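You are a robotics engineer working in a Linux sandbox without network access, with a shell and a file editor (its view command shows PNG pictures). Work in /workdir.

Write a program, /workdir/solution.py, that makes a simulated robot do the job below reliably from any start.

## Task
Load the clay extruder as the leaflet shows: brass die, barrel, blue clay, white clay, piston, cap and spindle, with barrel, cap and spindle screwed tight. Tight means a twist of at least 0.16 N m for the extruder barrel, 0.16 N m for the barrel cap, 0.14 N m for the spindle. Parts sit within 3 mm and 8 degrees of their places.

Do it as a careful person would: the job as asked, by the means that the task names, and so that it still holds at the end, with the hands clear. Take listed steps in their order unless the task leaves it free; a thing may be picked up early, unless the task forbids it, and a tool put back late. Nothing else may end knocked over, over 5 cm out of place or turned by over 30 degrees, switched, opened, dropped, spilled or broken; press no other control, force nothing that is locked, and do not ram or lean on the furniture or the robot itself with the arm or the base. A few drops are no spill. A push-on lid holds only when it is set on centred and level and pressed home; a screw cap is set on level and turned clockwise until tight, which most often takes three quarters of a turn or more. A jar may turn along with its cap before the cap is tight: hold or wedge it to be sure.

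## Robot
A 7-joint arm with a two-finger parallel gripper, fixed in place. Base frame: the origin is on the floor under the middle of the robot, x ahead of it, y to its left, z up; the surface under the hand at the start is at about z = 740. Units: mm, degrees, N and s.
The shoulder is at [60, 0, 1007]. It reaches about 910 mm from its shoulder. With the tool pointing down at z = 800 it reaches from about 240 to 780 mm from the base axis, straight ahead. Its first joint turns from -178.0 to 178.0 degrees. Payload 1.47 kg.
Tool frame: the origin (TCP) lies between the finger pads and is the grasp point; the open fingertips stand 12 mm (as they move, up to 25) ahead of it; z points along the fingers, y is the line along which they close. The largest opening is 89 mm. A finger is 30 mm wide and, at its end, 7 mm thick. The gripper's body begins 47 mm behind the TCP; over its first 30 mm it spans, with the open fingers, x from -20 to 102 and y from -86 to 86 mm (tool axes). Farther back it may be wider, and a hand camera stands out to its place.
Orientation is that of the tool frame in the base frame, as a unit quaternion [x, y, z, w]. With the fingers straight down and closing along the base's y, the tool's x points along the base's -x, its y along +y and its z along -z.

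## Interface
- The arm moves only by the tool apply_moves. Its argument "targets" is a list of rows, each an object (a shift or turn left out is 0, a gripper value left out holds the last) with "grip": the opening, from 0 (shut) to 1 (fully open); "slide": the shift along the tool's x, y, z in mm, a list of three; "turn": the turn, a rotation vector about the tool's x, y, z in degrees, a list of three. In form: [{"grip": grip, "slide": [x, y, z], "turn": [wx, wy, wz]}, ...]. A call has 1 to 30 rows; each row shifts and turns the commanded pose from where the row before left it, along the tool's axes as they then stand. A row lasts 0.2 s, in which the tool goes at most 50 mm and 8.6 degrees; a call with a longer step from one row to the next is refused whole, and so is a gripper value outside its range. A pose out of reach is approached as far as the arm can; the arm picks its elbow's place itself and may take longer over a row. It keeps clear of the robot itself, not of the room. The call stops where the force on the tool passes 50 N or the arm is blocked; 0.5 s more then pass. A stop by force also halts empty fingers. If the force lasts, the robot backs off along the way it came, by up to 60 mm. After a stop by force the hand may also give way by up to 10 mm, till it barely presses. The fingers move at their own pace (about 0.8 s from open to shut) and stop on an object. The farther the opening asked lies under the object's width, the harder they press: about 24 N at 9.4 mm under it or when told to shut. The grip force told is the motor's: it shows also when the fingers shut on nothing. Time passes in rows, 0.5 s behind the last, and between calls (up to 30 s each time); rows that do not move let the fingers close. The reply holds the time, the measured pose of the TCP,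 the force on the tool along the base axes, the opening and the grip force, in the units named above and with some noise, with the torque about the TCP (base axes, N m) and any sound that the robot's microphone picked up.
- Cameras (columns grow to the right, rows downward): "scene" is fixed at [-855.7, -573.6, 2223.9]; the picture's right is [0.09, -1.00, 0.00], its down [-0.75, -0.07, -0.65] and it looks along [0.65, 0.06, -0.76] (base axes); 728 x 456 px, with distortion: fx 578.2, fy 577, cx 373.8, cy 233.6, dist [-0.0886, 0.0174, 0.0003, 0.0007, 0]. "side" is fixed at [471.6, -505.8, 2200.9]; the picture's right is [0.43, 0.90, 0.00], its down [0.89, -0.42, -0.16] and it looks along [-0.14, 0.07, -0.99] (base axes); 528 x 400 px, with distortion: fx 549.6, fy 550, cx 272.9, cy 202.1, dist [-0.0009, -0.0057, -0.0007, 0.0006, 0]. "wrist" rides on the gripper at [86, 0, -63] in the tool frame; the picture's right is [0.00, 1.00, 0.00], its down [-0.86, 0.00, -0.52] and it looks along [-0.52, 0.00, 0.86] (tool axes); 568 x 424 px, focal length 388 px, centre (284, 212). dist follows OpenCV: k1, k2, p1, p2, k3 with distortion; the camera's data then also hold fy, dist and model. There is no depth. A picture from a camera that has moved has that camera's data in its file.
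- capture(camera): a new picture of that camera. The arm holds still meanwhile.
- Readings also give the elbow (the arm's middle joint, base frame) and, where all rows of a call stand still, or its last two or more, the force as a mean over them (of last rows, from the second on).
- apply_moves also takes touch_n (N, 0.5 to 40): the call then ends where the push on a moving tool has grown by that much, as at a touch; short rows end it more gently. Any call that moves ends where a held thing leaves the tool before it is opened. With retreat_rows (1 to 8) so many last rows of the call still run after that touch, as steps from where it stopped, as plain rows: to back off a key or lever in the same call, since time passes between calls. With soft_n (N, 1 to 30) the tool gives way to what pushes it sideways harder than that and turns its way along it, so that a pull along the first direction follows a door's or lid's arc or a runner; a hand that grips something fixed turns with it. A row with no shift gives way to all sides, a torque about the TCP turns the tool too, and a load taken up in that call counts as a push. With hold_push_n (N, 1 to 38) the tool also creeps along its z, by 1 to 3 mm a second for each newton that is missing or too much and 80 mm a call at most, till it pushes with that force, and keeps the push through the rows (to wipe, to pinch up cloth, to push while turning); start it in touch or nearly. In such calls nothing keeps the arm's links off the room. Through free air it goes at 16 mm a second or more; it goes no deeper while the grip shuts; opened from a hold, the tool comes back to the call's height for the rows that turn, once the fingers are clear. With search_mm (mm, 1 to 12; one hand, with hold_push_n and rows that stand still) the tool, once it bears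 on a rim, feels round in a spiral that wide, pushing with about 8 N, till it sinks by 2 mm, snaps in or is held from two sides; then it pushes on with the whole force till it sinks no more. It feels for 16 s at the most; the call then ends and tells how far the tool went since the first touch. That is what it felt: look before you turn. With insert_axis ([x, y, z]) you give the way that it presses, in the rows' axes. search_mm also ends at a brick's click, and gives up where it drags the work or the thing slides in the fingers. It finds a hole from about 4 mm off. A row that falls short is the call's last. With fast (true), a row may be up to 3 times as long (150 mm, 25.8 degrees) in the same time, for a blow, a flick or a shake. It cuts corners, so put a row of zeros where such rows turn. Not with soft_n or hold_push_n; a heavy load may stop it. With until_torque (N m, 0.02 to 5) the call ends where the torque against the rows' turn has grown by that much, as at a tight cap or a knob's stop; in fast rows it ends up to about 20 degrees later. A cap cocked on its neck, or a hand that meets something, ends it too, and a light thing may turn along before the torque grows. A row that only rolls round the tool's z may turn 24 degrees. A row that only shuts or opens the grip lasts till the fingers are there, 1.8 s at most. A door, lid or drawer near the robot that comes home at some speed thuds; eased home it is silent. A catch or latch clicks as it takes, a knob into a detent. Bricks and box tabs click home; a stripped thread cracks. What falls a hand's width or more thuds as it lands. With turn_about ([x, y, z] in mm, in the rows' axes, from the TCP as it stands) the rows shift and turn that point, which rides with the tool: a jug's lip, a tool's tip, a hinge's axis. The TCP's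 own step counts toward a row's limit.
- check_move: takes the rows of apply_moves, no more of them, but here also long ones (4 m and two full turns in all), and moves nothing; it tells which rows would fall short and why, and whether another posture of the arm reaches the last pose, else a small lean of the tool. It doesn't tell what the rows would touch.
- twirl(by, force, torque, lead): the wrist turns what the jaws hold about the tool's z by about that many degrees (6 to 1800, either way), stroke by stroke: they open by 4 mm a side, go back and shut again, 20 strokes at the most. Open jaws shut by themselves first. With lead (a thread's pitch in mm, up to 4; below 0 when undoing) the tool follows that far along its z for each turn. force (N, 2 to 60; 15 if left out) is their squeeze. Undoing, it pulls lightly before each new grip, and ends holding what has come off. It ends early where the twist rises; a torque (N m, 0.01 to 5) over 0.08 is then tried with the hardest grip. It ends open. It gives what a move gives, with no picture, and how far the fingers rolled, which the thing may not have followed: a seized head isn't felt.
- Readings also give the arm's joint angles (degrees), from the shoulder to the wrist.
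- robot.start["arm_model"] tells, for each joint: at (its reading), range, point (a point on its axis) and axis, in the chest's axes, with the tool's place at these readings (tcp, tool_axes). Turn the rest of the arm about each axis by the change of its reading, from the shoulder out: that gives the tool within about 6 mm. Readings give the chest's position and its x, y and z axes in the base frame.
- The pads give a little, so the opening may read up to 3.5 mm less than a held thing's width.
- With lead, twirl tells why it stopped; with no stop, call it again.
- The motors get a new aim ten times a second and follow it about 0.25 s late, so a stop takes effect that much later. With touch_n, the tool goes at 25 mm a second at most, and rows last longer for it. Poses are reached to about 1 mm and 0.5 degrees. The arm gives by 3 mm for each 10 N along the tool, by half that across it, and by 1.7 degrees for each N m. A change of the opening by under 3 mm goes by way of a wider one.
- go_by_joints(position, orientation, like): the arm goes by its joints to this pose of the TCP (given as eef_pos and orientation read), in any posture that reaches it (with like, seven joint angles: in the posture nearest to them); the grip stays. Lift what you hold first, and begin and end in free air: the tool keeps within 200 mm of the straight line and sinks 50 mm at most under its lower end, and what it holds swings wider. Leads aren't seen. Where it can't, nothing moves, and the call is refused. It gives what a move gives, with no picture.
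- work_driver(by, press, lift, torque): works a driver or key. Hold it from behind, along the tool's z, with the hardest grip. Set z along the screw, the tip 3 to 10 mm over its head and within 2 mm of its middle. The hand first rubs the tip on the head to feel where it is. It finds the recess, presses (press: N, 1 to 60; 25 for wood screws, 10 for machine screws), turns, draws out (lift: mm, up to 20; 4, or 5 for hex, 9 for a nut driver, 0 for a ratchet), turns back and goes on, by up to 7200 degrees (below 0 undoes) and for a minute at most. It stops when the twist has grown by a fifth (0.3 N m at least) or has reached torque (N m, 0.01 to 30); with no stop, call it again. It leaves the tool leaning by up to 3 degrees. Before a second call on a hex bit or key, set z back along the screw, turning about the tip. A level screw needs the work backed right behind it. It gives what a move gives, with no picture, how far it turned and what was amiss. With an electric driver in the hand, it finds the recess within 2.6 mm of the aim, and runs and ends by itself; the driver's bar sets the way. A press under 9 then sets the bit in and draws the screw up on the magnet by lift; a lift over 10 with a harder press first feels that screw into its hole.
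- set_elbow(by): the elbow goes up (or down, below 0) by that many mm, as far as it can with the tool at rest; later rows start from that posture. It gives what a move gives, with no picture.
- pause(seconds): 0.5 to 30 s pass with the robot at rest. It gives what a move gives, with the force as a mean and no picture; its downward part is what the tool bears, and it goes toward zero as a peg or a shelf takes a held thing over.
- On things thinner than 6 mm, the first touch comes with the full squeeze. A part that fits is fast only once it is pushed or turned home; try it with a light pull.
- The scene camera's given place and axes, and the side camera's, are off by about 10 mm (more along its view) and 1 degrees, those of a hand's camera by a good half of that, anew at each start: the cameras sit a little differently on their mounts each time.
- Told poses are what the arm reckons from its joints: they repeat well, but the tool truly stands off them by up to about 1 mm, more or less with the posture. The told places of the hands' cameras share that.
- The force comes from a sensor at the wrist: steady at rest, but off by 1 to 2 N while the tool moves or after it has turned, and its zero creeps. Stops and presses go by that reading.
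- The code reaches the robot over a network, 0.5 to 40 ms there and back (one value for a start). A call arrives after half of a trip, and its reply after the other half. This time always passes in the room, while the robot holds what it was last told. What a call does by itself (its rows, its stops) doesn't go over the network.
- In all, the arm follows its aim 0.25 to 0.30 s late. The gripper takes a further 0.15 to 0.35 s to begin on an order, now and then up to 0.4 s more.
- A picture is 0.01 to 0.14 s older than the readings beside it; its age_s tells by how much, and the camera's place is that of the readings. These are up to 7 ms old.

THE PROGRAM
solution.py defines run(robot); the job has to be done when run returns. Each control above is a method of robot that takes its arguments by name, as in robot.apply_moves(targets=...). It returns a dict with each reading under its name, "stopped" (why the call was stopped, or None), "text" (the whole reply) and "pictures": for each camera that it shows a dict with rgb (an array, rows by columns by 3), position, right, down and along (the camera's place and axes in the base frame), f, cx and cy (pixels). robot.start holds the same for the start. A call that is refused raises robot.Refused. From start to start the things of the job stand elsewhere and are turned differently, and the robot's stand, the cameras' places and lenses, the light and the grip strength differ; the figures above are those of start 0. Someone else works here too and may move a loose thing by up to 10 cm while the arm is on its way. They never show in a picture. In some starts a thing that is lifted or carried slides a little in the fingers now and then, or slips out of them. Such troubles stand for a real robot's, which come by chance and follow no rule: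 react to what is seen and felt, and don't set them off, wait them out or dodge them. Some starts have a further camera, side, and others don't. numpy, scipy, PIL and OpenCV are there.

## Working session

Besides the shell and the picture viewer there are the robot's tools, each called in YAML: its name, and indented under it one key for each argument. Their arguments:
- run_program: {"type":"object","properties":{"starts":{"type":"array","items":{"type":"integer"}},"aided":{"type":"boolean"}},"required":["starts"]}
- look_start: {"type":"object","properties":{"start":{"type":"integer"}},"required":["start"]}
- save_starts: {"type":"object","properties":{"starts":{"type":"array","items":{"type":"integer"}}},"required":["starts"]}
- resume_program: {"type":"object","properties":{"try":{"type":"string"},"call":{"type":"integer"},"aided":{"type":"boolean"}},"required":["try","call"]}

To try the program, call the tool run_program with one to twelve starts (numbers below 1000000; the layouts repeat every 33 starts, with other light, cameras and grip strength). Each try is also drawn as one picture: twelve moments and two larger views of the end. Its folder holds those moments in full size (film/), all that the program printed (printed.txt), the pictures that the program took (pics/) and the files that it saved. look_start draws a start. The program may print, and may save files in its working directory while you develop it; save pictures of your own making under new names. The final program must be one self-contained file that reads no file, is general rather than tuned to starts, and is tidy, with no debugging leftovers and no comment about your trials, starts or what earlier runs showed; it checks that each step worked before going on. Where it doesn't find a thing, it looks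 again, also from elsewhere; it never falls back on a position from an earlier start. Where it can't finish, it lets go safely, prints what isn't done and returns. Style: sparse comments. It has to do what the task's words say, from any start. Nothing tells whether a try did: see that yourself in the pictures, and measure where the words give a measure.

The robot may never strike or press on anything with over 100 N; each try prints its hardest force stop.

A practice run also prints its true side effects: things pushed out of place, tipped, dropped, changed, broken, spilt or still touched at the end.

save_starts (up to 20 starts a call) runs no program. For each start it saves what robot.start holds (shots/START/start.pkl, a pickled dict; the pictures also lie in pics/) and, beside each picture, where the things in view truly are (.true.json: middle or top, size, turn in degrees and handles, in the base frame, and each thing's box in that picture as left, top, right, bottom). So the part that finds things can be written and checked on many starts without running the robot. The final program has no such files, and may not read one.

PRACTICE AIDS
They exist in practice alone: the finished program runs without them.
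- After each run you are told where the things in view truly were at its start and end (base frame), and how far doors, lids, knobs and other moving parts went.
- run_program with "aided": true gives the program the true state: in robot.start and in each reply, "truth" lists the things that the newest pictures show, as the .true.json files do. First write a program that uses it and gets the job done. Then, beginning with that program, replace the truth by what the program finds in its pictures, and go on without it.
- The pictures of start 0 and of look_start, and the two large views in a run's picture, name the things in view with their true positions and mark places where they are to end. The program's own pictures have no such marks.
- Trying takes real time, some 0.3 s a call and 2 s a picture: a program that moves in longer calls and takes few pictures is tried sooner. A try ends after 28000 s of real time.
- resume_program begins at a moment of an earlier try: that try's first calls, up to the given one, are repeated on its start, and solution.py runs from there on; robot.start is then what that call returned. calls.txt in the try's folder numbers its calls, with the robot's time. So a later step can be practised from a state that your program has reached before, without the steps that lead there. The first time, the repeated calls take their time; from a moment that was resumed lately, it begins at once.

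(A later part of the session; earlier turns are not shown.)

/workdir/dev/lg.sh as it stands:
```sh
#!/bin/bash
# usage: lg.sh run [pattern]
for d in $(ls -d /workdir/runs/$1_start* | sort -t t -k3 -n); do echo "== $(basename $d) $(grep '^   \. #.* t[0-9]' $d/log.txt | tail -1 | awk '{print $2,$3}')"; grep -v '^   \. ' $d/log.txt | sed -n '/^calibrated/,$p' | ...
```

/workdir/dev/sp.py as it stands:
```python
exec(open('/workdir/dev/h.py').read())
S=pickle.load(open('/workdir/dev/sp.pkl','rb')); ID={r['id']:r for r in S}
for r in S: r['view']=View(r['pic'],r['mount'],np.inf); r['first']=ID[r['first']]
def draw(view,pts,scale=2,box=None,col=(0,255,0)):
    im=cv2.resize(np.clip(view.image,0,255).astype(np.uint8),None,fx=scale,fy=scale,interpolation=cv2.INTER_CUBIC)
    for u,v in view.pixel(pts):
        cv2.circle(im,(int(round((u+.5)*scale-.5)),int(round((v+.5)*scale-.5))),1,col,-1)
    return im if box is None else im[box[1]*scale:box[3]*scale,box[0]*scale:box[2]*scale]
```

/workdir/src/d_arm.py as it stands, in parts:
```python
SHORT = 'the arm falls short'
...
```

run_program:
  starts: [3,21,32,1,5,6]
  aided: true

```text
start 3: the program ran to its end; ended at 679 s after 248 calls; force stops 0; side effects: none; picture: runs/023_start3/film.png
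truly, at the start (base frame, mm): brass die middle [472.0, -338.0, 774.0], turned -139.0 degrees; blue clay slug middle [35.0, -544.0, 753.0], turned 145.0 degrees; white clay slug middle [183.0, -535.0, 753.0], turned -32.0 degrees; piston middle [305.0, -277.0, 751.0], turned 100.0 degrees; extruder barrel middle [74.0, -467.0, 792.0], turned 148.0 degrees; barrel cap middle [479.0, -559.0, 755.0], turned -17.0 degrees; spindle middle [123.0, -604.0, 763.0], turned 130.0 degrees
truly, at the end (base frame, mm): brass die middle [236.0, -512.0, 812.0], turned 110.0 degrees; blue clay slug middle [236.0, -512.0, 837.0], turned 169.0 degrees; white clay slug middle [237.0, -512.0, 864.0], turned 127.0 degrees; piston middle [237.0, -513.0, 889.0], turned 74.0 degrees; extruder barrel middle [237.0, -513.0, 853.0], turned 166.0 degrees; barrel cap middle [237.0, -513.0, 906.0], turned -30.0 degrees; spindle middle [237.0, -513.0, 945.0], turned -84.0 degrees; black die middle [434.0, -370.0, 774.0], turned -139.0 degrees; die rack middle [453.0, -354.0, 758.0], turned -139.0 degrees

start 21: the program ran to its end; ended at 1044 s after 577 calls; force stops 0; side effects: none; picture: runs/023_start21/film.png
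truly, at the start (base frame, mm): brass die middle [410.0, 752.0, 774.0], turned -57.0 degrees; blue clay slug middle [578.0, 194.0, 753.0], turned -116.0 degrees; white clay slug middle [383.0, 445.0, 753.0], turned 109.0 degrees; piston middle [445.0, 508.0, 751.0], turned -142.0 degrees; extruder barrel middle [540.0, 363.0, 792.0], turned 28.0 degrees; barrel cap middle [736.0, 151.0, 755.0], turned 39.0 degrees; spindle middle [266.0, 557.0, 763.0], turned -104.0 degrees; leaflet middle [821.0, 345.0, 873.0], turned -39.0 degrees
truly, at the end (base frame, mm): brass die middle [512.0, 449.0, 812.0], turned -43.0 degrees; blue clay slug middle [512.0, 448.0, 837.0], turned -86.0 degrees; white clay slug middle [512.0, 448.0, 864.0], turned 110.0 degrees; piston middle [512.0, 449.0, 889.0], turned 79.0 degrees; extruder barrel middle [513.0, 449.0, 853.0], turned 31.0 degrees; barrel cap middle [513.0, 449.0, 906.0], turned 71.0 degrees; spindle middle [513.0, 449.0, 945.0], turned 41.0 degrees

start 32: the program ran to its end; ended at 665 s after 253 calls; force stops 0; side effects: none; picture: runs/023_start32/film.png
truly, at the start (base frame, mm): brass die middle [266.0, 692.0, 774.0], turned -31.0 degrees; blue clay slug middle [448.0, 368.0, 753.0], turned 136.0 degrees; white clay slug middle [531.0, 319.0, 753.0], turned 106.0 degrees; piston middle [113.0, 583.0, 751.0], turned -8.0 degrees; extruder barrel middle [354.0, 347.0, 792.0], turned 77.0 degrees; barrel cap middle [472.0, 261.0, 755.0], turned -10.0 degrees; spindle middle [511.0, 619.0, 763.0], turned 54.0 degrees
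truly, at the end (base frame, mm): brass die middle [442.0, 450.0, 812.0], turned -115.0 degrees; blue clay slug middle [441.0, 449.0, 837.0], turned -127.0 degrees; white clay slug middle [442.0, 448.0, 864.0], turned 120.0 degrees; piston middle [442.0, 450.0, 889.0], turned -40.0 degrees; extruder barrel middle [442.0, 449.0, 853.0], turned 77.0 degrees; barrel cap middle [442.0, 449.0, 906.0], turned 3.0 degrees; spindle middle [442.0, 449.0, 945.0], turned -154.0 degrees

start 1: the program ran to its end; ended at 623 s after 274 calls; force stops 0; side effects: ext spindle is still touched; picture: runs/023_start1/film.png
truly, at the start (base frame, mm): brass die middle [285.0, 514.0, 774.0], turned -29.0 degrees; blue clay slug middle [306.0, 326.0, 753.0], turned 5.0 degrees; white clay slug middle [542.0, 177.0, 753.0], turned 87.0 degrees; piston middle [428.0, 152.0, 751.0], turned -96.0 degrees; extruder barrel middle [412.0, 361.0, 792.0], turned -137.0 degrees; barrel cap middle [562.0, 431.0, 755.0], turned 146.0 degrees; spindle middle [630.0, 367.0, 763.0], turned 126.0 degrees; steel die middle [241.0, 538.0, 774.0], turned -29.0 degrees; black die middle [329.0, 490.0, 774.0], turned -29.0 degrees; die rack middle [307.0, 502.0, 758.0], turned -29.0 degrees
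truly, at the end (base frame, mm): brass die middle [514.0, 308.0, 812.0], turned -141.0 degrees; blue clay slug middle [513.0, 308.0, 837.0], turned -9.0 degrees; white clay slug middle [513.0, 307.0, 864.0], turned 95.0 degrees; piston middle [512.0, 308.0, 889.0], turned -88.0 degrees; extruder barrel middle [513.0, 308.0, 853.0], turned -148.0 degrees; barrel cap middle [513.0, 308.0, 906.0], turned 137.0 degrees; spindle middle [528.0, -4.0, 1068.0], turned -91.0 degrees
Not done: spindle. Stopped at the spindle: it found no way there; nothing moved
While withdrawing: it found no way there; nothing moved
While withdrawing: it found no way there; nothing moved

start 5: the program ran to its end; ended at 582 s after 208 calls; force stops 0; side effects: none; picture: runs/023_start5/film.png
truly, at the start (base frame, mm): brass die middle [242.0, 619.0, 774.0], turned -26.0 degrees; blue clay slug middle [614.0, 218.0, 753.0], turned 4.0 degrees; white clay slug middle [417.0, 445.0, 753.0], turned -148.0 degrees; piston middle [441.0, 527.0, 751.0], turned -34.0 degrees; extruder barrel middle [292.0, 400.0, 792.0], turned -167.0 degrees; barrel cap middle [430.0, 300.0, 755.0], turned -130.0 degrees; spindle middle [519.0, 661.0, 763.0], turned -78.0 degrees; leaflet middle [767.0, 368.0, 873.0], turned -62.0 degrees; black die middle [286.0, 597.0, 774.0], turned -26.0 degrees; die rack middle [264.0, 608.0, 758.0], turned -26.0 degrees
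truly, at the end (base frame, mm): brass die middle [478.0, 415.0, 812.0], turned -141.0 degrees; blue clay slug middle [478.0, 415.0, 837.0], turned 34.0 degrees; white clay slug middle [477.0, 414.0, 864.0], turned -2.0 degrees; piston middle [476.0, 414.0, 889.0], turned -101.0 degrees; extruder barrel middle [477.0, 414.0, 853.0], turned 179.0 degrees; barrel cap middle [477.0, 414.0, 906.0], turned -93.0 degrees; spindle middle [477.0, 414.0, 945.0], turned -147.0 degrees; black die middle [286.0, 597.0, 774.0], turned -26.0 degrees

start 6: the program ran to its end; ended at 693 s after 276 calls; force stops 0; side effects: none; picture: runs/023_start6/film.png
truly, at the start (base frame, mm): brass die middle [342.0, 679.0, 774.0], turned -50.0 degrees; blue clay slug middle [643.0, 124.0, 753.0], turned 132.0 degrees; white clay slug middle [320.0, 298.0, 753.0], turned 106.0 degrees; piston middle [393.0, 507.0, 751.0], turned -127.0 degrees; extruder barrel middle [563.0, 196.0, 792.0], turned -164.0 degrees; barrel cap middle [461.0, 271.0, 755.0], turned -105.0 degrees; spindle middle [359.0, 426.0, 763.0], turned -165.0 degrees
truly, at the end (base frame, mm): brass die middle [443.0, 378.0, 812.0], turned 56.0 degrees; blue clay slug middle [443.0, 377.0, 837.0], turned 158.0 degrees; white clay slug middle [443.0, 378.0, 864.0], turned 61.0 degrees; piston middle [442.0, 379.0, 889.0], turned -140.0 degrees; extruder barrel middle [442.0, 378.0, 853.0], turned -141.0 degrees; barrel cap middle [442.0, 378.0, 906.0], turned -32.0 degrees; spindle middle [442.0, 379.0, 945.0], turned -139.0 degrees
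```

```bash
cd /workdir; dev/lg.sh 023 'TROUBLE|peck|felt spindle|see_swing|put down|mounted spindle|plan spindle' 150 | cut -c1-150 | head -150
```

```text
== 023_start1 #266 t623
TROUBLE white clay it is not in the fingers
plan spindle 10.9 [ 37.  -0. -15.] theta 90 26
put down spindle [695.6 -28.9 765.2] [-0.9  0.5 -0. ]
plan spindle 2.5 [-29.  45.   0.] theta -45 67
TROUBLE spindle stopped in row 3: the held thing left the tool; the commanded pose is now the measured one
plan spindle 1.8 [-40.  45.   0.] theta -30 67
TROUBLE spindle it found no way there; nothing moved
TROUBLE spindle it found no way there; nothing moved
TROUBLE spindle it found no way there; nothing moved
TROUBLE spindle it found no way there; nothing moved
TROUBLE spindle it found no way there; nothing moved
TROUBLE spindle it found no way there; nothing moved
== 023_start3 #248 t679
TROUBLE white clay the arm falls short
plan spindle 7.1 [-141.   -0.    0.] theta -90 67
put down spindle [  66.9 -590.1  763.6] [-0.  1. -0.]
plan spindle 5.1 [-91.  15. -12.] theta -75 67
see_swing 0.31 [ 0.8  0.7 -0.3] turn -0.5
see_swing 0.30 [ 0.7  0.5 -0.2] turn -0.4
felt spindle -0.8 True
see_swing 0.30 [ 1.4 -0.4 -0. ] turn -0.6
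peck [0. 0. 0.] [ 1.6 -1.   0. ] depth 3.9 True
mounted spindle [1.4 0.5 0.1] edges 0.19 like 0.97
== 023_start5 #208 t582
plan spindle 2.1 [14. 45.  0.] theta -45 67
see_swing 0.24 [-2.5  0.2  0.5] turn 1.9
see_swing 0.24 [-1.9  0.4  0.5] turn 2.0
felt spindle -1.0 True
see_swing 0.25 [-2.1  0.5  2.6] turn 1.6
peck [0. 0. 0.] [ 1.  -1.3  0. ] depth 4.2 True
mounted spindle [ 0.2 -0.2  1. ] edges 0.20 like 0.92
== 023_start6 #276 t693
plan spindle 2.9 [-75.  30.   0.] theta -60 67
mounted spindle [-1.2  1.2 -5. ] edges 0.09 like 0.17
plan spindle 2.7 [-72.  15.   0.] theta -60 67
see_swing 0.27 [ 0.6 -0.3 -0. ] turn -0.2
see_swing 0.26 [ 0.5 -0.2 -0.1] turn -0.1
felt spindle -0.7 True
see_swing 0.25 [ 1.  -0.2  0.2] turn -0.2
peck [0. 0. 0.] [-0.4 -0.4  0. ] depth 2.1 True
see_swing 0.26 [ 1.3 -0.1  0. ] turn -0.3
peck [0.  0.8 0. ] [-0.2  0.2  0. ] depth 1.9 True
see_swing 0.25 [ 0.9 -0.1  0. ] turn -0.3
peck [ 1.1 -0.6  0. ] [ 0.3 -0.8  0. ] depth 2.0 True
see_swing 0.26 [ 1.6 -0.1  0. ] turn -0.4
peck [-1.3  1.3  0. ] [-0.9  2.   0. ] depth 0.0 True
see_swing 0.26 [ 1.  -0.2 -0. ] turn -0.3
peck [-1.5  0.6  0. ] [-0.5  0.3  0. ] depth 1.8 True
see_swing 0.27 [ 0.9 -0.1 -0. ] turn -0.4
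peck [1.3 0.4 0. ] [0.8 1.3 0. ] depth 0.4 True
see_swing 0.25 [ 1.1 -0.1  0.2] turn -0.2
peck [ 1.5 -0.2  0. ] [ 2.  -0.1  0. ] depth 0.1 True
see_swing 0.27 [ 1.2 -0.1  0. ] turn -0.2
peck [-1.7  0.9  0. ] [-2.4  0.8  0. ] depth 0.2 True
see_swing 0.26 [ 0.8 -0.1 -0.3] turn -0.9
peck [ 1.5 -1.5  0. ] [-0.3 -0.5  0. ] depth 1.7 True
see_swing 0.26 [ 1.5 -0.1 -0.1] turn -0.9
peck [ 1.5 -1.5  0. ] [ 2.8 -2.3  0. ] depth 0.0 True
see_swing 0.25 [ 1.3 -0.1  0.1] turn -0.8
peck [ 1.5 -1.5  0. ] [ 1.8 -1.9  0. ] depth 0.1 True
see_swing 0.26 [ 1.6 -0.2 -0.1] turn -0.2
peck [-1.7 -0.4  0. ] [-0.5 -1.   0. ] depth 3.8 True
mounted spindle [-0.1  0.1  1. ] edges 0.31 like 0.95
== 023_start21 #577 t1044
TROUBLE white clay the arm falls short
plan spindle 2.0 [-13.  45.   0.] theta -45 67
see_swing 0.32 [ 7.5 -0.5  1.9] turn -4.0
see_swing 0.32 [ 7.7 -0.5  1.9] turn -3.9
felt spindle -0.6 True
see_swing 0.32 [ 7.8 -0.5  2.1] turn -3.8
peck [0. 0. 0.] [-0.4 -0.3  0. ] depth 0.4 True
see_swing 0.32 [ 8.  -0.5  2. ] turn -3.8
peck [ 0.9 -0.1  0. ] [ 0.8 -0.   0. ] depth 0.3 True
see_swing 0.32 [ 7.9 -0.4  2.1] turn -3.8
peck [-0.8  1.1  0. ] [-0.6  0.9  0. ] depth 0.2 True
see_swing 0.32 [ 7.8 -0.4  2. ] turn -3.8
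peck [ 0.7 -1.3  0. ] [ 1.3 -1.   0. ] depth 0.3 True
see_swing 0.32 [ 7.8 -0.5  2.2] turn -3.7
peck [-1.9  0.2  0. ] [-2.   0.5  0. ] depth 0.3 True
see_swing 0.32 [ 7.8 -0.4  2.2] turn -3.7
peck [0.6 1.4 0. ] [0.2 0.8 0. ] depth 0.3 True
see_swing 0.32 [ 7.7 -0.4  2.3] turn -3.8
peck [-0.1 -1.6  0. ] [-0.1 -2.   0. ] depth 0.4 True
see_swing 0.32 [ 7.7 -0.5  2. ] turn -3.8
peck [-1.5 -1.   0. ] [-1.2 -1.1  0. ] depth 0.4 True
see_swing 0.32 [ 8.1 -0.5  2.2] turn -3.8
peck [ 2.3 -0.1  0. ] [ 2.6 -0.   0. ] depth 0.3 True
see_swing 0.32 [ 7.8 -0.6  2.4] turn -3.8
peck [-1.8  1.8  0. ] [-1.4  2.6  0. ] depth 0.3 True
see_swing 0.31 [ 7.8 -0.4  2.2] turn -4.0
peck [1.6 1.2 0. ] [0.8 1.  0. ] depth 0.2 True
see_swing 0.32 [ 8.2 -0.4  2.4] turn -3.8
peck [ 2.6 -1.6  0. ] [ 2.8 -1.   0. ] depth -0.0 True
see_swing 0.31 [ 7.7 -0.4  2.4] turn -3.8
peck [ 1.7 -2.1  0. ] [ 1.7 -2.4  0. ] depth 0.2 True
see_swing 0.32 [ 8.  -0.4  2. ] turn -3.8
peck [-2.6  1.6  0. ] [-2.1  2.   0. ] depth 0.2 True
see_swing 0.32 [ 7.8 -0.5  2.3] turn -3.8
peck [-0.  2.  0.] [-0.   2.5  0. ] depth 0.2 True
see_swing 0.31 [ 7.7 -0.4  2.1] turn -3.9
peck [-2.4 -0.9  0. ] [-2.8 -1.5  0. ] depth 0.4 True
see_swing 0.32 [ 7.7 -0.5  2.2] turn -3.8
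peck [1.9 1.1 0. ] [1.9 1.2 0. ] depth 0.4 True
see_swing 0.32 [ 8.  -0.5  1.8] turn -3.9
peck [-3.2  0.9  0. ] [-3.1  0.9  0. ] depth 0.4 True
see_swing 0.32 [ 8.  -0.5  2.5] turn -3.8
peck [-2.8 -0.3  0. ] [-2.9 -1.   0. ] depth 0.1 True
see_swing 0.32 [ 7.7 -0.5  2.1] turn -3.8
peck [ 3.3 -2.2  0. ] [ 3.5 -2.4  0. ] depth 0.4 True
see_swing 0.31 [ 7.7 -0.6  2.2] turn -3.8
peck [1.  2.2 0. ] [1.4 3.2 0. ] depth 0.3 True
see_swing 0.31 [ 8.  -0.6  2.1] turn -3.8
peck [-1.4 -2.3  0. ] [-1.8 -2.6  0. ] depth 0.3 True
see_swing 0.32 [ 7.9 -0.6  2.3] turn -3.9
peck [ 0.2 -1.1  0. ] [-0.3 -1.3  0. ] depth 0.1 True
see_swing 0.32 [ 7.9 -0.6  2.1] turn -3.9
peck [ 0.6 -2.9  0. ] [ 0.7 -2.7  0. ] depth 0.4 True
see_swing 0.32 [ 7.9 -0.5  2.5] turn -3.9
see_swing 0.32 [ 7.7 -0.5  2.2] turn -3.8
felt spindle -0.1 True
see_swing 0.32 [ 8.1 -0.6  2.5] turn -3.8
peck [0. 0. 0.] [-0.2  0.7  0. ] depth -0.2 True
see_swing 0.32 [ 7.8 -0.5  2.4] turn -3.7
peck [ 0.8 -0.4  0. ] [ 0.2 -0.5  0. ] depth -0.1 True
see_swing 0.32 [ 8.  -0.5  2.3] turn -3.8
peck [-1.3 -0.   0. ] [-0.6 -0.2  0. ] depth -0.2 True
see_swing 0.32 [ 7.9 -0.5  2.3] turn -3.8
peck [ 1.5 -0.4  0. ] [ 0.7 -0.1  0. ] depth -0.2 True
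see_swing 0.32 [ 8.1 -0.5  2.3] turn -3.8
peck [-1.6  0.8  0. ] [-1.3  0.3  0. ] depth -0.2 True
see_swing 0.32 [ 8.  -0.5  2.4] turn -3.8
peck [ 1.4 -1.3  0. ] [ 1.4 -1.1  0. ] depth -0.1 True
see_swing 0.32 [ 8.  -0.5  2.1] turn -3.8
peck [-1.2  1.6  0. ] [-1.2  1.3  0. ] depth -0.2 True
see_swing 0.32 [ 8.  -0.5  2.5] turn -3.8
peck [1.2 1.1 0. ] [1.  1.3 0. ] depth -0.2 True
see_swing 0.32 [ 8.3 -0.4  2.2] turn -3.8
peck [2. 0. 0.] [ 1.9 -0.5  0. ] depth -0.1 True
see_swing 0.32 [ 8.1 -0.5  2. ] turn -3.8
peck [ 0.2 -1.7  0. ] [ 0.2 -1.8  0. ] depth -0.1 True
see_swing 0.32 [ 7.8 -0.5  2.3] turn -3.8
peck [-2.6  0.9  0. ] [-2.7  0.3  0. ] depth 0.1 True
see_swing 0.32 [ 7.9 -0.5  2.3] turn -4.0
peck [-1.3 -1.4  0. ] [-0.4 -0.6  0. ] depth -0.1 True
see_swing 0.32 [ 8.  -0.5  2.3] turn -4.0
peck [-1.7 -0.8  0. ] [-2.4  0.1  0. ] depth -0.3 True
see_swing 0.32 [ 7.9 -0.5  2.4] turn -3.9
peck [-1.6 -1.2  0. ] [-1.8 -2.   0. ] depth -0.2 True
see_swing 0.32 [ 8.3 -0.5  2.3] turn -3.8
```

```bash
cd /workdir; grep -v picture runs/023_start21/log.txt | sed -n '/^plan spindle/,$p' | grep -v '^   \. ' | grep -v -E '^(peck|see_swing)' | cut -c1-170; grep -E '^peck' runs/023_start21/log.txt | tail -32 | awk 'NR%3==0' ; echo; grep -v picture runs/023_start21/log.txt | grep -B5 -A2 'TROUBLE white' | cut -c1-260;  grep -v picture runs/023_start3/log.txt | grep -B5 -A2 'TROUBLE white' | cut -c1-260
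```

```text
plan spindle 2.0 [-13.  45.   0.] theta -45 67
confirm spindle 0.33 [-1.2 -1.6  0. ]
  TRUE spindle [266.0, 557.0, 763.0] tilt 90 yaw -104.0 err [-0.3 -0.3  0. ] 1.0
  HOLD spindle [267.0, 556.0, 763.0] tilt 90 mine 90.0 err(tool) [-1.  -0.7 -1. ] off axis [-245.7  106.2]
see_offset spindle 0.32 [ 3.8  0.9 -4.5] turn 1.2 roll -1.8/-0.0 [-0. -0.  0.]
  HOLD spindle [267.0, 556.0, 763.0] tilt 90 mine 88.8 err(tool) [ 2.3  0.2 -5. ] off axis [-245.7  106.2]
  HOLD spindle [512.0, 448.0, 998.0] tilt 4 mine 3.7 err(tool) [ 3.2  0.9 -5.4] off axis [-0.7 -1.8]
  HOLD spindle [522.0, 454.0, 965.0] tilt 1 mine 0.1 err(tool) [ 4.   0.7 -5.4] off axis [9.3 4.2]
felt spindle -0.6 True
  HOLD spindle [522.0, 454.0, 965.0] tilt 1 mine 0.1 err(tool) [ 4.5  0.7 -4.9] off axis [9.3 4.2]
  HOLD spindle [518.0, 446.0, 965.0] tilt 1 mine 0.1 err(tool) [ 4.4  0.7 -5. ] off axis [ 5.3 -3.8]
  HOLD spindle [519.0, 447.0, 965.0] tilt 1 mine 0.1 err(tool) [ 4.2  0.2 -4.8] off axis [ 6.3 -2.8]
  HOLD spindle [518.0, 448.0, 965.0] tilt 1 mine 0.1 err(tool) [ 4.2  0.  -4.9] off axis [ 5.3 -1.8]
  HOLD spindle [519.0, 446.0, 965.0] tilt 1 mine 0.1 err(tool) [ 3.6  0.5 -4.4] off axis [ 6.3 -3.8]
  HOLD spindle [516.0, 447.0, 965.0] tilt 1 mine 0.1 err(tool) [ 4.   0.7 -4.5] off axis [ 3.3 -2.8]
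  HOLD spindle [518.0, 447.0, 965.0] tilt 1 mine 0.2 err(tool) [ 3.9  1.2 -4.5] off axis [ 5.3 -2.8]
  HOLD spindle [518.0, 445.0, 965.0] tilt 1 mine 0.1 err(tool) [ 3.9  0.3 -4.4] off axis [ 5.3 -4.8]
  HOLD spindle [517.0, 446.0, 965.0] tilt 1 mine 0.2 err(tool) [ 3.9  0.1 -4.7] off axis [ 4.3 -3.8]
  HOLD spindle [521.0, 447.0, 965.0] tilt 1 mine 0.1 err(tool) [ 4.4  0.1 -4.7] off axis [ 8.3 -2.8]
  HOLD spindle [517.0, 449.0, 965.0] tilt 0 mine 0.2 err(tool) [ 4.3  0.4 -4.7] off axis [ 4.3 -0.8]
  HOLD spindle [519.0, 448.0, 965.0] tilt 1 mine 0.5 err(tool) [ 3.9  0.5 -4.6] off axis [ 6.3 -1.8]
  HOLD spindle [521.0, 445.0, 965.0] tilt 1 mine 0.4 err(tool) [ 4.3  0.9 -4.8] off axis [ 8.3 -4.8]
  HOLD spindle [520.0, 444.0, 965.0] tilt 0 mine 0.1 err(tool) [ 4.   1.  -4.6] off axis [ 7.3 -5.8]
  HOLD spindle [516.0, 449.0, 965.0] tilt 0 mine 0.1 err(tool) [ 4.1  0.2 -4.8] off axis [ 3.3 -0.8]
  HOLD spindle [518.0, 449.0, 965.0] tilt 0 mine 0.2 err(tool) [ 4.   0.6 -4.6] off axis [ 5.3 -0.8]
  HOLD spindle [516.0, 445.0, 965.0] tilt 1 mine 0.4 err(tool) [ 4.3  0.7 -5. ] off axis [ 3.3 -4.8]
  HOLD spindle [520.0, 448.0, 965.0] tilt 0 mine 0.1 err(tool) [ 3.9  0.4 -4.5] off axis [ 7.3 -1.8]
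  HOLD spindle [515.0, 447.0, 965.0] tilt 0 mine 0.1 err(tool) [ 4.5  1.  -5.1] off axis [ 2.3 -2.8]
  HOLD spindle [515.0, 445.0, 965.0] tilt 0 mine 0.1 err(tool) [ 4.1  1.3 -4.5] off axis [ 2.3 -4.8]
  HOLD spindle [522.0, 444.0, 965.0] tilt 0 mine 0.1 err(tool) [ 4.3  0.6 -5. ] off axis [ 9.3 -5.8]
  HOLD spindle [520.0, 449.0, 965.0] tilt 1 mine 0.4 err(tool) [ 4.3  0.7 -5. ] off axis [ 7.3 -0.8]
  HOLD spindle [517.0, 444.0, 965.0] tilt 1 mine 0.4 err(tool) [ 4.4  0.5 -4.9] off axis [ 4.3 -5.8]
  HOLD spindle [518.0, 445.0, 965.0] tilt 1 mine 0.2 err(tool) [ 4.3  0.8 -5. ] off axis [ 5.3 -4.8]
  HOLD spindle [519.0, 444.0, 965.0] tilt 1 mine 0.1 err(tool) [ 4.3  0.3 -4.8] off axis [ 6.3 -5.8]
  HOLD spindle [519.0, 446.0, 1006.0] tilt 1 mine 0.1 err(tool) [ 5.2  0.9 -4.4] off axis [ 6.3 -3.8]
  HOLD spindle [522.0, 454.0, 965.0] tilt 1 mine 0.2 err(tool) [ 4.2  0.8 -4.8] off axis [9.3 4.2]
felt spindle -0.1 True
  HOLD spindle [522.0, 454.0, 965.0] tilt 1 mine 0.2 err(tool) [ 4.3  0.8 -4.7] off axis [9.3 4.2]
  HOLD spindle [518.0, 447.0, 965.0] tilt 1 mine 0.3 err(tool) [ 4.4  0.6 -4.6] off axis [ 5.3 -2.8]
  HOLD spindle [518.0, 446.0, 965.0] tilt 1 mine 0.2 err(tool) [ 4.   1.  -4.3] off axis [ 5.3 -3.8]
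  HOLD spindle [517.0, 447.0, 965.0] tilt 1 mine 0.2 err(tool) [ 3.8  0.5 -4.2] off axis [ 4.3 -2.8]
  HOLD spindle [519.0, 446.0, 965.0] tilt 1 mine 0.3 err(tool) [ 4.4  0.8 -4.9] off axis [ 6.3 -3.8]
  HOLD spindle [517.0, 447.0, 965.0] tilt 1 mine 0.2 err(tool) [ 4.5  0.6 -4.8] off axis [ 4.3 -2.8]
  HOLD spindle [519.0, 446.0, 965.0] tilt 1 mine 0.2 err(tool) [ 3.9  0.5 -4. ] off axis [ 6.3 -3.8]
  HOLD spindle [517.0, 448.0, 965.0] tilt 1 mine 0.2 err(tool) [ 4.3  0.6 -4.9] off axis [ 4.3 -1.8]
  HOLD spindle [519.0, 448.0, 965.0] tilt 1 mine 0.3 err(tool) [ 4.   0.4 -4.3] off axis [ 6.3 -1.8]
  HOLD spindle [520.0, 446.0, 965.0] tilt 1 mine 0.2 err(tool) [ 4.7  1.  -4.8] off axis [ 7.3 -3.8]
  HOLD spindle [518.0, 445.0, 965.0] tilt 1 mine 0.2 err(tool) [ 4.2  0.8 -4.7] off axis [ 5.3 -4.8]
  HOLD spindle [515.0, 447.0, 965.0] tilt 1 mine 0.2 err(tool) [ 4.   0.9 -4.2] off axis [ 2.3 -2.8]
  HOLD spindle [517.0, 446.0, 965.0] tilt 1 mine 0.5 err(tool) [ 4.   0.5 -4.3] off axis [ 4.3 -3.8]
  HOLD spindle [516.0, 446.0, 965.0] tilt 1 mine 0.5 err(tool) [ 4.6  1.  -5.1] off axis [ 3.3 -3.8]
  HOLD spindle [516.0, 445.0, 965.0] tilt 1 mine 0.2 err(tool) [ 3.9  0.5 -4.4] off axis [ 3.3 -4.8]
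  HOLD spindle [518.0, 448.0, 965.0] tilt 1 mine 0.2 err(tool) [ 4.7  1.  -4.9] off axis [ 5.3 -1.8]
  HOLD spindle [516.0, 448.0, 965.0] tilt 1 mine 0.1 err(tool) [ 4.5  0.4 -5.1] off axis [ 3.3 -1.8]
  HOLD spindle [521.0, 445.0, 965.0] tilt 1 mine 0.2 err(tool) [ 4.6  0.4 -4.9] off axis [ 8.3 -4.8]
  HOLD spindle [521.0, 448.0, 965.0] tilt 1 mine 0.5 err(tool) [ 4.2  0.6 -4.6] off axis [ 8.3 -1.8]
  HOLD spindle [521.0, 447.0, 965.0] tilt 1 mine 0.2 err(tool) [ 4.6  0.8 -4.8] off axis [ 8.3 -2.8]
  HOLD spindle [519.0, 444.0, 965.0] tilt 1 mine 0.1 err(tool) [ 3.9  0.6 -4.3] off axis [ 6.3 -5.8]
  HOLD spindle [516.0, 446.0, 965.0] tilt 1 mine 0.2 err(tool) [ 4.3  0.7 -4.6] off axis [ 3.3 -3.8]
  HOLD spindle [522.0, 446.0, 965.0] tilt 1 mine 0.5 err(tool) [ 4.6  0.7 -5. ] off axis [ 9.3 -3.8]
  HOLD spindle [516.0, 449.0, 965.0] tilt 1 mine 0.2 err(tool) [ 4.1  0.8 -4.6] off axis [ 3.3 -0.8]
  HOLD spindle [517.0, 449.0, 965.0] tilt 1 mine 0.2 err(tool) [ 4.1  1.  -4.5] off axis [ 4.3 -0.8]
TROUBLE spindle it does not go in
put down spindle [306.3 519.2 769.4] [ 0.5 -0.9 -0. ]
find spindle [(0.3, 90, ([326.8, 480.7, 763. ])), (0.24, 75, ([327.2, 477.6, 756. ])), (0.24, 75, ([327.2, 477.6, 756. ])), (0.13, 75, ([517.1, 481.4, 756. ]))]
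  TRUE spindle [326.0, 480.0, 763.0] tilt 90 yaw 28.0 err [0.8 0.8 0. ] -0.6
find spindle [(0.29, 90, ([327. , 480.9, 763. ])), (0.2, 75, ([327.9, 478.6, 756. ]))]
  TRUE spindle [326.0, 480.0, 763.0] tilt 90 yaw 28.0 err [1. 1. 0.] -0.6
plan spindle 2.0 [117.  45.   0.] theta -45 67
confirm spindle 0.34 [-0.5 -0.4  0. ]
  TRUE spindle [326.0, 480.0, 763.0] tilt 90 yaw 28.0 err [1.  0.8 0. ] 0.0
  HOLD spindle [327.0, 481.0, 762.0] tilt 90 mine 89.9 err(tool) [ 0.5  0.1 -0.8] off axis [-185.7   31.2]
see_offset spindle 0.31 [ 3.2  0.9 -4. ] turn -0.1 roll -1.8/-0.0 [-0. -0.  0.]
  HOLD spindle [327.0, 481.0, 762.0] tilt 90 mine 90.0 err(tool) [ 3.8  1.  -4.9] off axis [-185.7   31.2]
  HOLD spindle [522.0, 443.0, 1007.0] tilt 2 mine 3.1 err(tool) [ 3.8  0.9 -5.1] off axis [ 9.3 -6.8]
  HOLD spindle [521.0, 454.0, 965.0] tilt 1 mine 0.2 err(tool) [ 3.4  0.7 -4.9] off axis [8.3 4.2]
felt spindle -1.4 True
  HOLD spindle [521.0, 454.0, 965.0] tilt 1 mine 0.2 err(tool) [ 4.4  0.7 -3.9] off axis [8.3 4.2]
  HOLD spindle [517.0, 447.0, 965.0] tilt 1 mine 0.1 err(tool) [ 4.3  1.  -4.1] off axis [ 4.3 -2.8]
  HOLD spindle [519.0, 447.0, 965.0] tilt 1 mine 0.2 err(tool) [ 4.4  0.3 -4.2] off axis [ 6.3 -2.8]
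  HOLD spindle [517.0, 445.0, 965.0] tilt 1 mine 0.4 err(tool) [ 4.6  1.  -4.1] off axis [ 4.3 -4.8]
  HOLD spindle [519.0, 446.0, 965.0] tilt 1 mine 0.2 err(tool) [ 4.2  0.7 -4. ] off axis [ 6.3 -3.8]
  HOLD spindle [516.0, 446.0, 965.0] tilt 1 mine 0.2 err(tool) [ 4.3  0.7 -4.1] off axis [ 3.3 -3.8]
  HOLD spindle [516.0, 448.0, 965.0] tilt 1 mine 0.4 err(tool) [ 4.3  0.9 -4.2] off axis [ 3.3 -1.8]
  HOLD spindle [516.0, 447.0, 965.0] tilt 1 mine 0.3 err(tool) [ 4.6  1.1 -4. ] off axis [ 3.3 -2.8]
  HOLD spindle [518.0, 448.0, 965.0] tilt 1 mine 0.2 err(tool) [ 4.2  0.5 -3.8] off axis [ 5.3 -1.8]
  HOLD spindle [520.0, 447.0, 965.0] tilt 1 mine 0.3 err(tool) [ 4.6 -0.  -4. ] off axis [ 7.3 -2.8]
  HOLD spindle [519.0, 445.0, 965.0] tilt 1 mine 0.3 err(tool) [ 4.3  0.6 -4.2] off axis [ 6.3 -4.8]
  HOLD spindle [519.0, 448.0, 965.0] tilt 1 mine 0.3 err(tool) [ 4.3  0.9 -4. ] off axis [ 6.3 -1.8]
  HOLD spindle [517.0, 449.0, 965.0] tilt 1 mine 0.3 err(tool) [ 4.1  0.5 -3.9] off axis [ 4.3 -0.8]
  HOLD spindle [520.0, 445.0, 965.0] tilt 1 mine 0.2 err(tool) [ 4.   1.  -4.1] off axis [ 7.3 -4.8]
  HOLD spindle [518.0, 444.0, 965.0] tilt 1 mine 0.2 err(tool) [ 4.7  0.7 -4.6] off axis [ 5.3 -5.8]
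  HOLD spindle [514.0, 448.0, 964.0] tilt 0 mine 0.1 err(tool) [ 7.6  1.  -2.7] off axis [ 1.3 -1.8]
twirl 1060.0 7 down 9.2 None
twirl 385.0 5 down 12.0 the twist at the wrist rose to the torque asked for
mounted spindle [ 1.4 -1.4  0.4] edges 0.16 like 0.91
  TRUE spindle [513.0, 449.0, 945.0] tilt 0 yaw 41.0 err [-0.3  0.8  0. ] 
peck [ 0.2 -1.7  0. ] [ 0.2 -1.8  0. ] depth -0.1 True
peck [-1.7 -0.8  0. ] [-2.4  0.1  0. ] depth -0.3 True
peck [-2.5  1.8  0. ] [-2.5  1.3  0. ] depth -0.0 True
peck [2.3 0.6 0. ] [2.4 0.6 0. ] depth -0.1 True
peck [ 3.1 -0.5  0. ] [3.6 0.  0. ] depth -0.1 True
peck [0. 0. 0.] [-0.6  0.6  0. ] depth -0.4 True
peck [ 1.1 -1.2  0. ] [ 1.3 -0.7  0. ] depth -0.3 True
peck [-2.   0.6  0. ] [-2.   0.7  0. ] depth -0.2 True
peck [ 0.7 -2.   0. ] [ 1.2 -1.7  0. ] depth -0.0 True
peck [ 2.6 -1.6  0. ] [ 2.9 -1.6  0. ] depth -0.2 True

   . #126 t289 [512.8 448.6 930.2] [47.4  1.   0.1] F [-2.9 -4.4 10.7] gap 30.8 j [37 35 10 75 -6 70  1]  {'the tool went since the first touch': [-1.4, -2.6, 0.1]} 
searched white clay depth 9.2
  HOLD white clay [512.0, 448.0, 909.0] tilt 1 mine 1.0 err(tool) [-0.9  0.2 -0.3] off axis [-0.7 -1.8]
   . #128 t291 [512.7 448.5 930.2] [47.4  0.9  0.1] F [-0.1  0.  -0.1] gap 46.8 j [37 35 10 75 -6 70  1]   
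   . #129 t292 [512.1 447.8 983.3] [47.9  0.5  0.4] F [-0.2 -0.2  0.2] gap 46.8 j [38 34 11 68 -6 78  0]   
TROUBLE white clay the arm falls short
   . #130 t294 [484.2 420.9 980.9] [44.7 31.2 -0. ] F [ 0.   0.4 -0.3] gap 88.7 j [ 33   6  12 120  -3  23   2]   
mounted white clay [-1.3 -0.9  0. ] edges 0.46 like 0.64
   . #133 t292 [ 236.7 -511.7  934.1] [  1.9 -23.6   0.5] F [7.2 2.8 6.3] gap 31.2 j [-71  24  11  92 -26  78 -54]  {'the tool went since the first touch': [0.5, 0.1, -0.2]} 
searched white clay depth 9.6
  HOLD white clay [236.0, -512.0, 909.0] tilt 1 mine 0.6 err(tool) [ 1.6 -0.5 -0.6] off axis [-0.2 -0.4]
   . #135 t293 [ 236.7 -511.7  934.1] [  1.9 -23.6   0.5] F [ 0.1 -0.3 -0.1] gap 47.6 j [-71  24  11  92 -25  78 -54]   
   . #136 t295 [ 255.7 -511.8  983.4] [  1.4 -24.5   1.1] F [-0.1  0.2 -0.4] gap 47.6 j [-68  25  10  82 -25  88 -56]   
TROUBLE white clay the arm falls short
   . #137 t298 [ 204.4 -485.1  982.1] [-41.   31.1   0.1] F [ 0.3 -0.2 -0.3] gap 88.8 j [-83  -8   4 132  34  35 -62]   
mounted white clay [0.4 1.5 0. ] edges 0.50 like 0.70
```

```bash
cd /workdir; grep -v picture runs/023_start1/log.txt | sed -n '/^plan spindle/,$p' | cut -c1-175 | tail -52; grep -c . runs/023_start6/log.txt;  grep -v picture runs/023_start6/log.txt | sed -n '/^plan spindle/,$p' | grep -v '^   \. ' | head -22 | cut -c1-170
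```

```text
   . #222 t542 [620.7   9.7 770.3] [-29.4  45.    0. ] F [-0.1  0.1  0. ] gap 50.8 j [-117  -54  118  132  -32  -18   90]   
  HOLD spindle [658.0, -10.0, 763.0] tilt 90 mine 90.0 err(tool) [-0.3  1.2 -0.3] off axis [ 144.2 -317.3]
see_offset spindle 0.30 [ 0.3 -1.3  0.3] turn -0.1 roll -0.7/0.0 [ 0.9  0.  -0.9]
  HOLD spindle [658.0, -10.0, 763.0] tilt 90 mine 90.1 err(tool) [ 0.1 -0.1  0. ] off axis [ 144.2 -317.3]
   . #226 t546 [620.5   9.6 800.3] [-29.3  44.9   0.1] F [ 0.1 -0.1 -0.5] gap 50.8 j [-115  -48  115  134  -34  -15   87]   
   . #227 t547 [623.5   9.8 871.7] [-29.4  45.9   0.6] F [ 0.9 -0.7  4.7] gap 0.0 j [-109  -34  108  135  -35   -5   80] STOP stopped in row 3: the held thing left the tool; t
TROUBLE spindle stopped in row 3: the held thing left the tool; the commanded pose is now the measured one
   . #228 t548 [620.8   9.6 865.4] [-29.2  45.5   0.5] F [ 0.1 -0.1  0.1] gap 16.1 j [-110  -35  109  135  -35   -6   80]   
   . #229 t550 [583.4  29.9 907.7] [-29.3  45.4   0.6] F [ 0.2 -0.1 -0.2] gap 16.1 j [-87 -27  91 141 -40   2  82]   
   . #230 t553 [ 510.4   26.6 1110.1] [ 3.3 -0.2 -0.2] F [ 0.2 -1.8 -0.2] gap 16.1 j [-25  -5  27  98   2  86  -2]   
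   . #231 t554 [ 408.9   20.8 1110.2] [ 3.6 -0.  -0.2] F [-0.1 -1.5 -0.2] gap 16.1 j [  3 -24   0 117   0  87   0]   
   . #232 t555 [ 409.3   20.9 1110.2] [ 3.4 -0.1 -0.2] F [ 0.1 -1.8 -0.3] gap 16.1 j [  3 -24   0 117   0  87   0]  {'out of reach, approached as far as the arm can': 'row 1'}
   . #233 t559 [ 706.5  -54.9 1044.3] [-72.6  17.8   0.2] F [-0.2 -0.9 -0.6] gap 88.9 j [  2  32  -1  64 -17  80  76]   
   . #235 t562 [ 723.3  -32.6 1043.5] [-2.8 18.1 -0. ] F [ 0.1 -1.1  0.1] gap 88.9 j [-13  24  13  80  -6  59   4]   
   . #237 t564 [ 708.2   -9.9 1043.1] [67.1 18.1 -0.1] F [ 0.3 -1.3  0.3] gap 88.9 j [-24  34  27  64   2  78 -69]   
find spindle [(0.36, 75, ([676.5, -32.3, 756. ])), (0.21, 90, ([677.9, -34.2, 763. ])), (0.07, 75, ([ 753.8, -272.6,  756. ])), (0.06, 75, ([ 722.7, -218. ,  756. ]))]
  TRUE spindle [676.0, -32.0, 755.0] tilt 75 yaw -131.0 err [ 0.5 -0.3  1. ] 1.0
   . #239 t577 [641.6 -31.1 881.6] [-116.2   -0.2    0.1] F [-0.2 -1.9 -0.3] gap 88.9 j [  0  26  -3  97   2  57 112]   
   . #241 t581 [673.7 -12.1 881.4] [-0.9 -0.2 -0.1] F [ 0.1 -1.5 -0.5] gap 88.9 j [-12  33  15  86  -9  62   5]   
   . #243 t584 [642.3   9.5 881.6] [113.9   0.1  -0.2] F [-0.1 -2.  -0.4] gap 88.9 j [ -30   31   37   96  -21   60 -100]   
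find spindle [(0.34, 75, ([676. , -32.8, 756. ])), (0.16, 90, ([682.1, -34.4, 763. ]))]
  TRUE spindle [676.0, -32.0, 755.0] tilt 75 yaw -131.0 err [ 0.  -0.8  1. ] 1.0
   . #245 t593 [607.4  24.6 936.9] [-40.1  44.9   0. ] F [ 0.1  0.6 -0.1] gap 66.9 j [-92 -22  98 131 -38  20  85]   
   . #246 t594 [607.1  25.  822.4] [-40.3  44.9  -0.1] F [ 0.1  0.3 -0.4] gap 66.9 j [-108  -41  114  133  -31    3   92]   
plan spindle 1.8 [-40.  45.   0.] theta -30 67
confirm spindle 0.40 [-1.  -0.3  0. ]
  TRUE spindle [676.0, -32.0, 755.0] tilt 75 yaw -131.0 err [-0.7 -0.8  1. ] 0.4
   . #248 t598 [644.9  -5.4 772. ] [-40.6  44.9   0.1] F [ 0.  -0.1  0.1] gap 66.9 j [-122  -51  123  125  -28   -3   92]   
   . #249 t600 [644.2  -6.2 772.3] [-40.6  44.9   0.1] F [-0.4  0.2  0. ] gap 50.8 j [-122  -51  123  125  -28   -3   92]   
  HOLD spindle [676.0, -32.0, 755.0] tilt 75 mine 74.9 err(tool) [ 0.6  1.1 -0.7] off axis [ 162.2 -339.3]
see_offset spindle 0.32 [ 0.5 -0.8  0.9] turn 0.1 roll -1.1/0.0 [ 1.   0.  -0.6]
  HOLD spindle [676.0, -32.0, 755.0] tilt 75 mine 74.7 err(tool) [1.  0.3 0.2] off axis [ 162.2 -339.3]
   . #253 t604 [643.6  -6.7 802.8] [-40.6  44.9   0.1] F [ 0.   0.  -0.8] gap 50.8 j [-121  -45  121  126  -33    0   93]   
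   . #254 t607 [ 509.7   -4.7 1109.5] [-0.6 -0.1 -0. ] F [ 0.1 -1.8 -0.8] gap 50.8 j [-93  24 110  98 -23  91  19]   
TROUBLE spindle it found no way there; nothing moved
   . #255 t609 [ 509.4   -4.9 1133.9] [-0.7 -0.   0. ] F [ 0.1 -1.7 -0.7] gap 50.8 j [-91  23 109  93 -22  94  18]   
   . #256 t610 [ 510.3   -4.9 1110.7] [-0.7 -0.   0. ] F [ 0.1 -1.9 -0.6] gap 50.8 j [-94  24 110  98 -22  90  18]   
TROUBLE spindle it found no way there; nothing moved
   . #257 t612 [ 510.3   -5.2 1135.2] [-0.7 -0.   0. ] F [-0.1 -1.8 -1. ] gap 50.8 j [-92  22 108  93 -21  94  17]   
   . #258 t613 [ 509.9   -4.5 1110.4] [-0.7  0.1  0. ] F [ 0.2 -1.7 -0.8] gap 50.8 j [-94  24 110  98 -22  90  19]   
TROUBLE spindle it found no way there; nothing moved
   . #259 t614 [ 510.    -4.3 1135.7] [-0.7 -0.   0. ] F [-0.2 -1.9 -0.9] gap 50.8 j [-92  22 108  93 -21  94  17]   
   . #260 t616 [ 509.4   -4.4 1109.3] [-0.7 -0.   0. ] F [ 0.1 -2.1 -0.6] gap 50.8 j [-94  24 110  98 -22  90  19]   
TROUBLE spindle it found no way there; nothing moved
   . #261 t617 [ 509.3   -4.8 1133.8] [-0.7  0.  -0.1] F [ 0.  -1.9 -0.7] gap 50.8 j [-92  23 109  93 -21  94  18]   
   . #262 t618 [ 509.7   -4.2 1110. ] [-0.7  0.  -0.1] F [ 0.1 -2.  -0.6] gap 50.8 j [-93  24 110  98 -23  91  19]   
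TROUBLE spindle it found no way there; nothing moved
   . #263 t620 [ 509.6   -4.4 1134.3] [-0.7  0.  -0.1] F [-0.1 -1.7 -0.8] gap 50.8 j [-91  23 109  93 -21  94  18]   
   . #264 t621 [ 510.3   -4.3 1110. ] [-0.7 -0.   0. ] F [ 0.1 -1.7 -0.5] gap 50.8 j [-93  24 110  98 -23  91  19]   
TROUBLE spindle it found no way there; nothing moved
   . #265 t622 [ 510.2   -4.6 1109.6] [-0.2 -0.   0. ] F [ 0.1 -2.  -0.7] gap 50.8 j [-93  24 110  98 -23  91  18]   
   . #266 t623 [ 510.2   -4.6 1109.7] [-0.2 -0.   0. ] F [ 0.1 -1.8 -0.6] gap 50.8 j [-93  24 110  98 -23  91  18]   
391
plan spindle 2.9 [-75.  30.   0.] theta -60 67
confirm spindle 0.10 [-10.3  11.9   0. ]
  TRUE spindle [340.0, 475.0, 767.0] tilt 96 yaw -164.0 err [ 20.1 -49.3  -4. ] -0.6
mounted spindle [-1.2  1.2 -5. ] edges 0.09 like 0.17
find spindle [(0.3, 75, ([325.3, 514.6, 756. ])), (0.19, 90, ([327.7, 509. , 763. ])), (0.1, 75, ([507.8, 455.9, 756. ])), (0.08, 75, ([424.5, 390.5, 756. ]))]
  TRUE spindle [325.0, 514.0, 755.0] tilt 75 yaw -163.0 err [0.3 0.5 1. ] 1.0
find spindle [(0.32, 75, ([325. , 515.4, 756. ])), (0.15, 90, ([327. , 511.7, 763. ]))]
  TRUE spindle [325.0, 514.0, 755.0] tilt 75 yaw -163.0 err [-0.   1.3  1. ] 1.0
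plan spindle 2.7 [-72.  15.   0.] theta -60 67
confirm spindle 0.30 [-0.5  0.3  0. ]
  TRUE spindle [325.0, 514.0, 755.0] tilt 75 yaw -163.0 err [-0.1  1.8  1. ] 0.4
  HOLD spindle [326.0, 515.0, 755.0] tilt 75 mine 75.1 err(tool) [-0.8  0.7 -1.3] off axis [-116.2  135.5]
see_offset spindle 0.25 [ 0.2 -0.1  0.1] turn -0.4 roll -1.4/0.0 [ 1.   0.  -1.8]
  HOLD spindle [326.0, 515.0, 755.0] tilt 75 mine 75.4 err(tool) [-0.5  0.6 -1.4] off axis [-116.2  135.5]
see_swing 0.27 [ 0.6 -0.3 -0. ] turn -0.2
  HOLD spindle [443.0, 379.0, 1005.0] tilt 0 mine 0.1 err(tool) [-0.3 -0.3  0.1] off axis [ 0.8 -0.5]
see_swing 0.26 [ 0.5 -0.2 -0.1] turn -0.1
  HOLD spindle [435.0, 374.0, 965.0] tilt 0 mine 0.0 err(tool) [-0.3 -0.2 -0.9] off axis [-7.2 -5.5]
felt spindle -0.7 True
  HOLD spindle [435.0, 374.0, 965.0] tilt 0 mine 0.0 err(tool) [ 0.3 -0.2 -0.5] off axis [-7.2 -5.5]
see_swing 0.25 [ 1.  -0.2  0.2] turn -0.2
  HOLD spindle [442.0, 379.0, 964.0] tilt 0 mine 0.3 err(tool) [0.8 0.1 0.8] off axis [-0.2 -0.5]
```

```bash
cd /workdir
cat dev/t22.py; grep -n -B3 'see_offset spindle' runs/023_start21/log.txt | cut -c1-150; grep calibrated runs/0{20,23}_start*/log.txt
```

```text
exec(open('/workdir/dev/sp.py').read())
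sp=make_parts()[-1]
if len(sys.argv)>1: sp.shape.thread=sp.shape.thread[:0]
for r in S:
    f=r['first']
    if f['gap']<40 or not r['t']: continue
    t0=time.time()
    if r is f:
        h=Hold(sp,*f['hold'][1:]); h=h.moved(0,0,np.degrees(np.arcsin(r['R']@h.across@unit(np.cross(r['R'][:,0],UP)))))
        g,s=fit_spindle(r['view'],r['p'],r['R'],h,np.arange(-18,19),np.arange(-24,25,8)); g0=g
    else: g,s=fit_spindle(r['view'],r['p'],r['R'],g0,np.arange(-36,37),[0])
    e=g.foot+44*g.axis-r['R'].T@(r['t']['centre']-r['p']); e=np.array([e@g.axis,e@g.across,e[1]])
    if r is f: e0=e*[0,1,0]
    print('%-16s %s roll %.0f/%.0f s %.2f'%(r['id'],'R' if r is f else ' ',g.roll,h.roll,s),(e if r is f else e-e0).round(1),'tilt %.1f/%d'%(np.degrees(np.arccos((r['R']@g.axis)[2])),r['t']['tilt']),'%.1fs'%(time.time()-t0))
267-   . #188 t457 [225.6 566.1 770.4] [-12.8  45.    0.1] F [-0.1  0.1  0.2] gap 50.8 j [ 87  46   2  90 -51  66 132]   
268-  HOLD spindle [267.0, 556.0, 763.0] tilt 90 mine 90.0 err(tool) [-1.  -0.7 -1. ] off axis [-245.7  106.2]
269-   . #190 picture 46
270:see_offset spindle 0.32 [ 3.8  0.9 -4.5] turn 1.2 roll -1.8/-0.0 [-0. -0.  0.]
--
669-   . #478 t817 [346.3 444.8 770.8] [118.   44.9  -0. ] F [ 0.  -0.1  0.3] gap 50.8 j [  27   30   20  122   67   37 -133]   
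670-  HOLD spindle [327.0, 481.0, 762.0] tilt 90 mine 89.9 err(tool) [ 0.5  0.1 -0.8] off axis [-185.7   31.2]
671-   . #480 picture 106
672:see_offset spindle 0.31 [ 3.2  0.9 -4. ] turn -0.1 roll -1.8/-0.0 [-0. -0.  0.]
runs/020_start1/log.txt:calibrated [ 1.7  4.7  4.1  0.2  0.  -0.2] [513.7 307.3 814. ]
runs/020_start14/log.txt:calibrated [-7.8 -5.9  6.7 -0.6  0.3 -0. ] [370.9 307.2 814. ]
runs/020_start2/log.txt:calibrated [ 4.1 -4.7  8.1  0.2 -0.2  0.2] [ 308.3 -371.2  814. ]
runs/020_start21/log.txt:calibrated [-1.2 -0.1  6.9 -0.4  0.2 -0.1] [512.6 449.9 814. ]
runs/020_start3/log.txt:calibrated [ 4.2 10.   4.4  0.2 -0.   0.3] [ 236.7 -512.3  814. ]
runs/020_start32/log.txt:calibrated [ 4.   2.1  5.2 -0.3  0.2  0.2] [441.4 448.4 814. ]
runs/023_start1/log.txt:calibrated [ 2.   4.8  5.   0.2 -0.  -0.3] [513.8 307.3 814. ]
runs/023_start21/log.txt:calibrated [-0.6 -1.   3.8 -0.5  0.2 -0.1] [512.7 449.8 814. ]
runs/023_start3/log.txt:calibrated [ 3.9 11.6  3.5  0.4  0.   0.1] [ 236.2 -511.6  814. ]
runs/023_start32/log.txt:calibrated [ 4.4  2.7  4.9 -0.1  0.1 -0.1] [441.6 448.3 814. ]
runs/023_start5/log.txt:calibrated [-2.5  1.8 13.3 -0.1  0.5 -0. ] [476.1 414.7 814. ]
runs/023_start6/log.txt:calibrated [-2.  -3.  -6.8  0.2  0.6  0.3] [442.2 379.5 814. ]
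```

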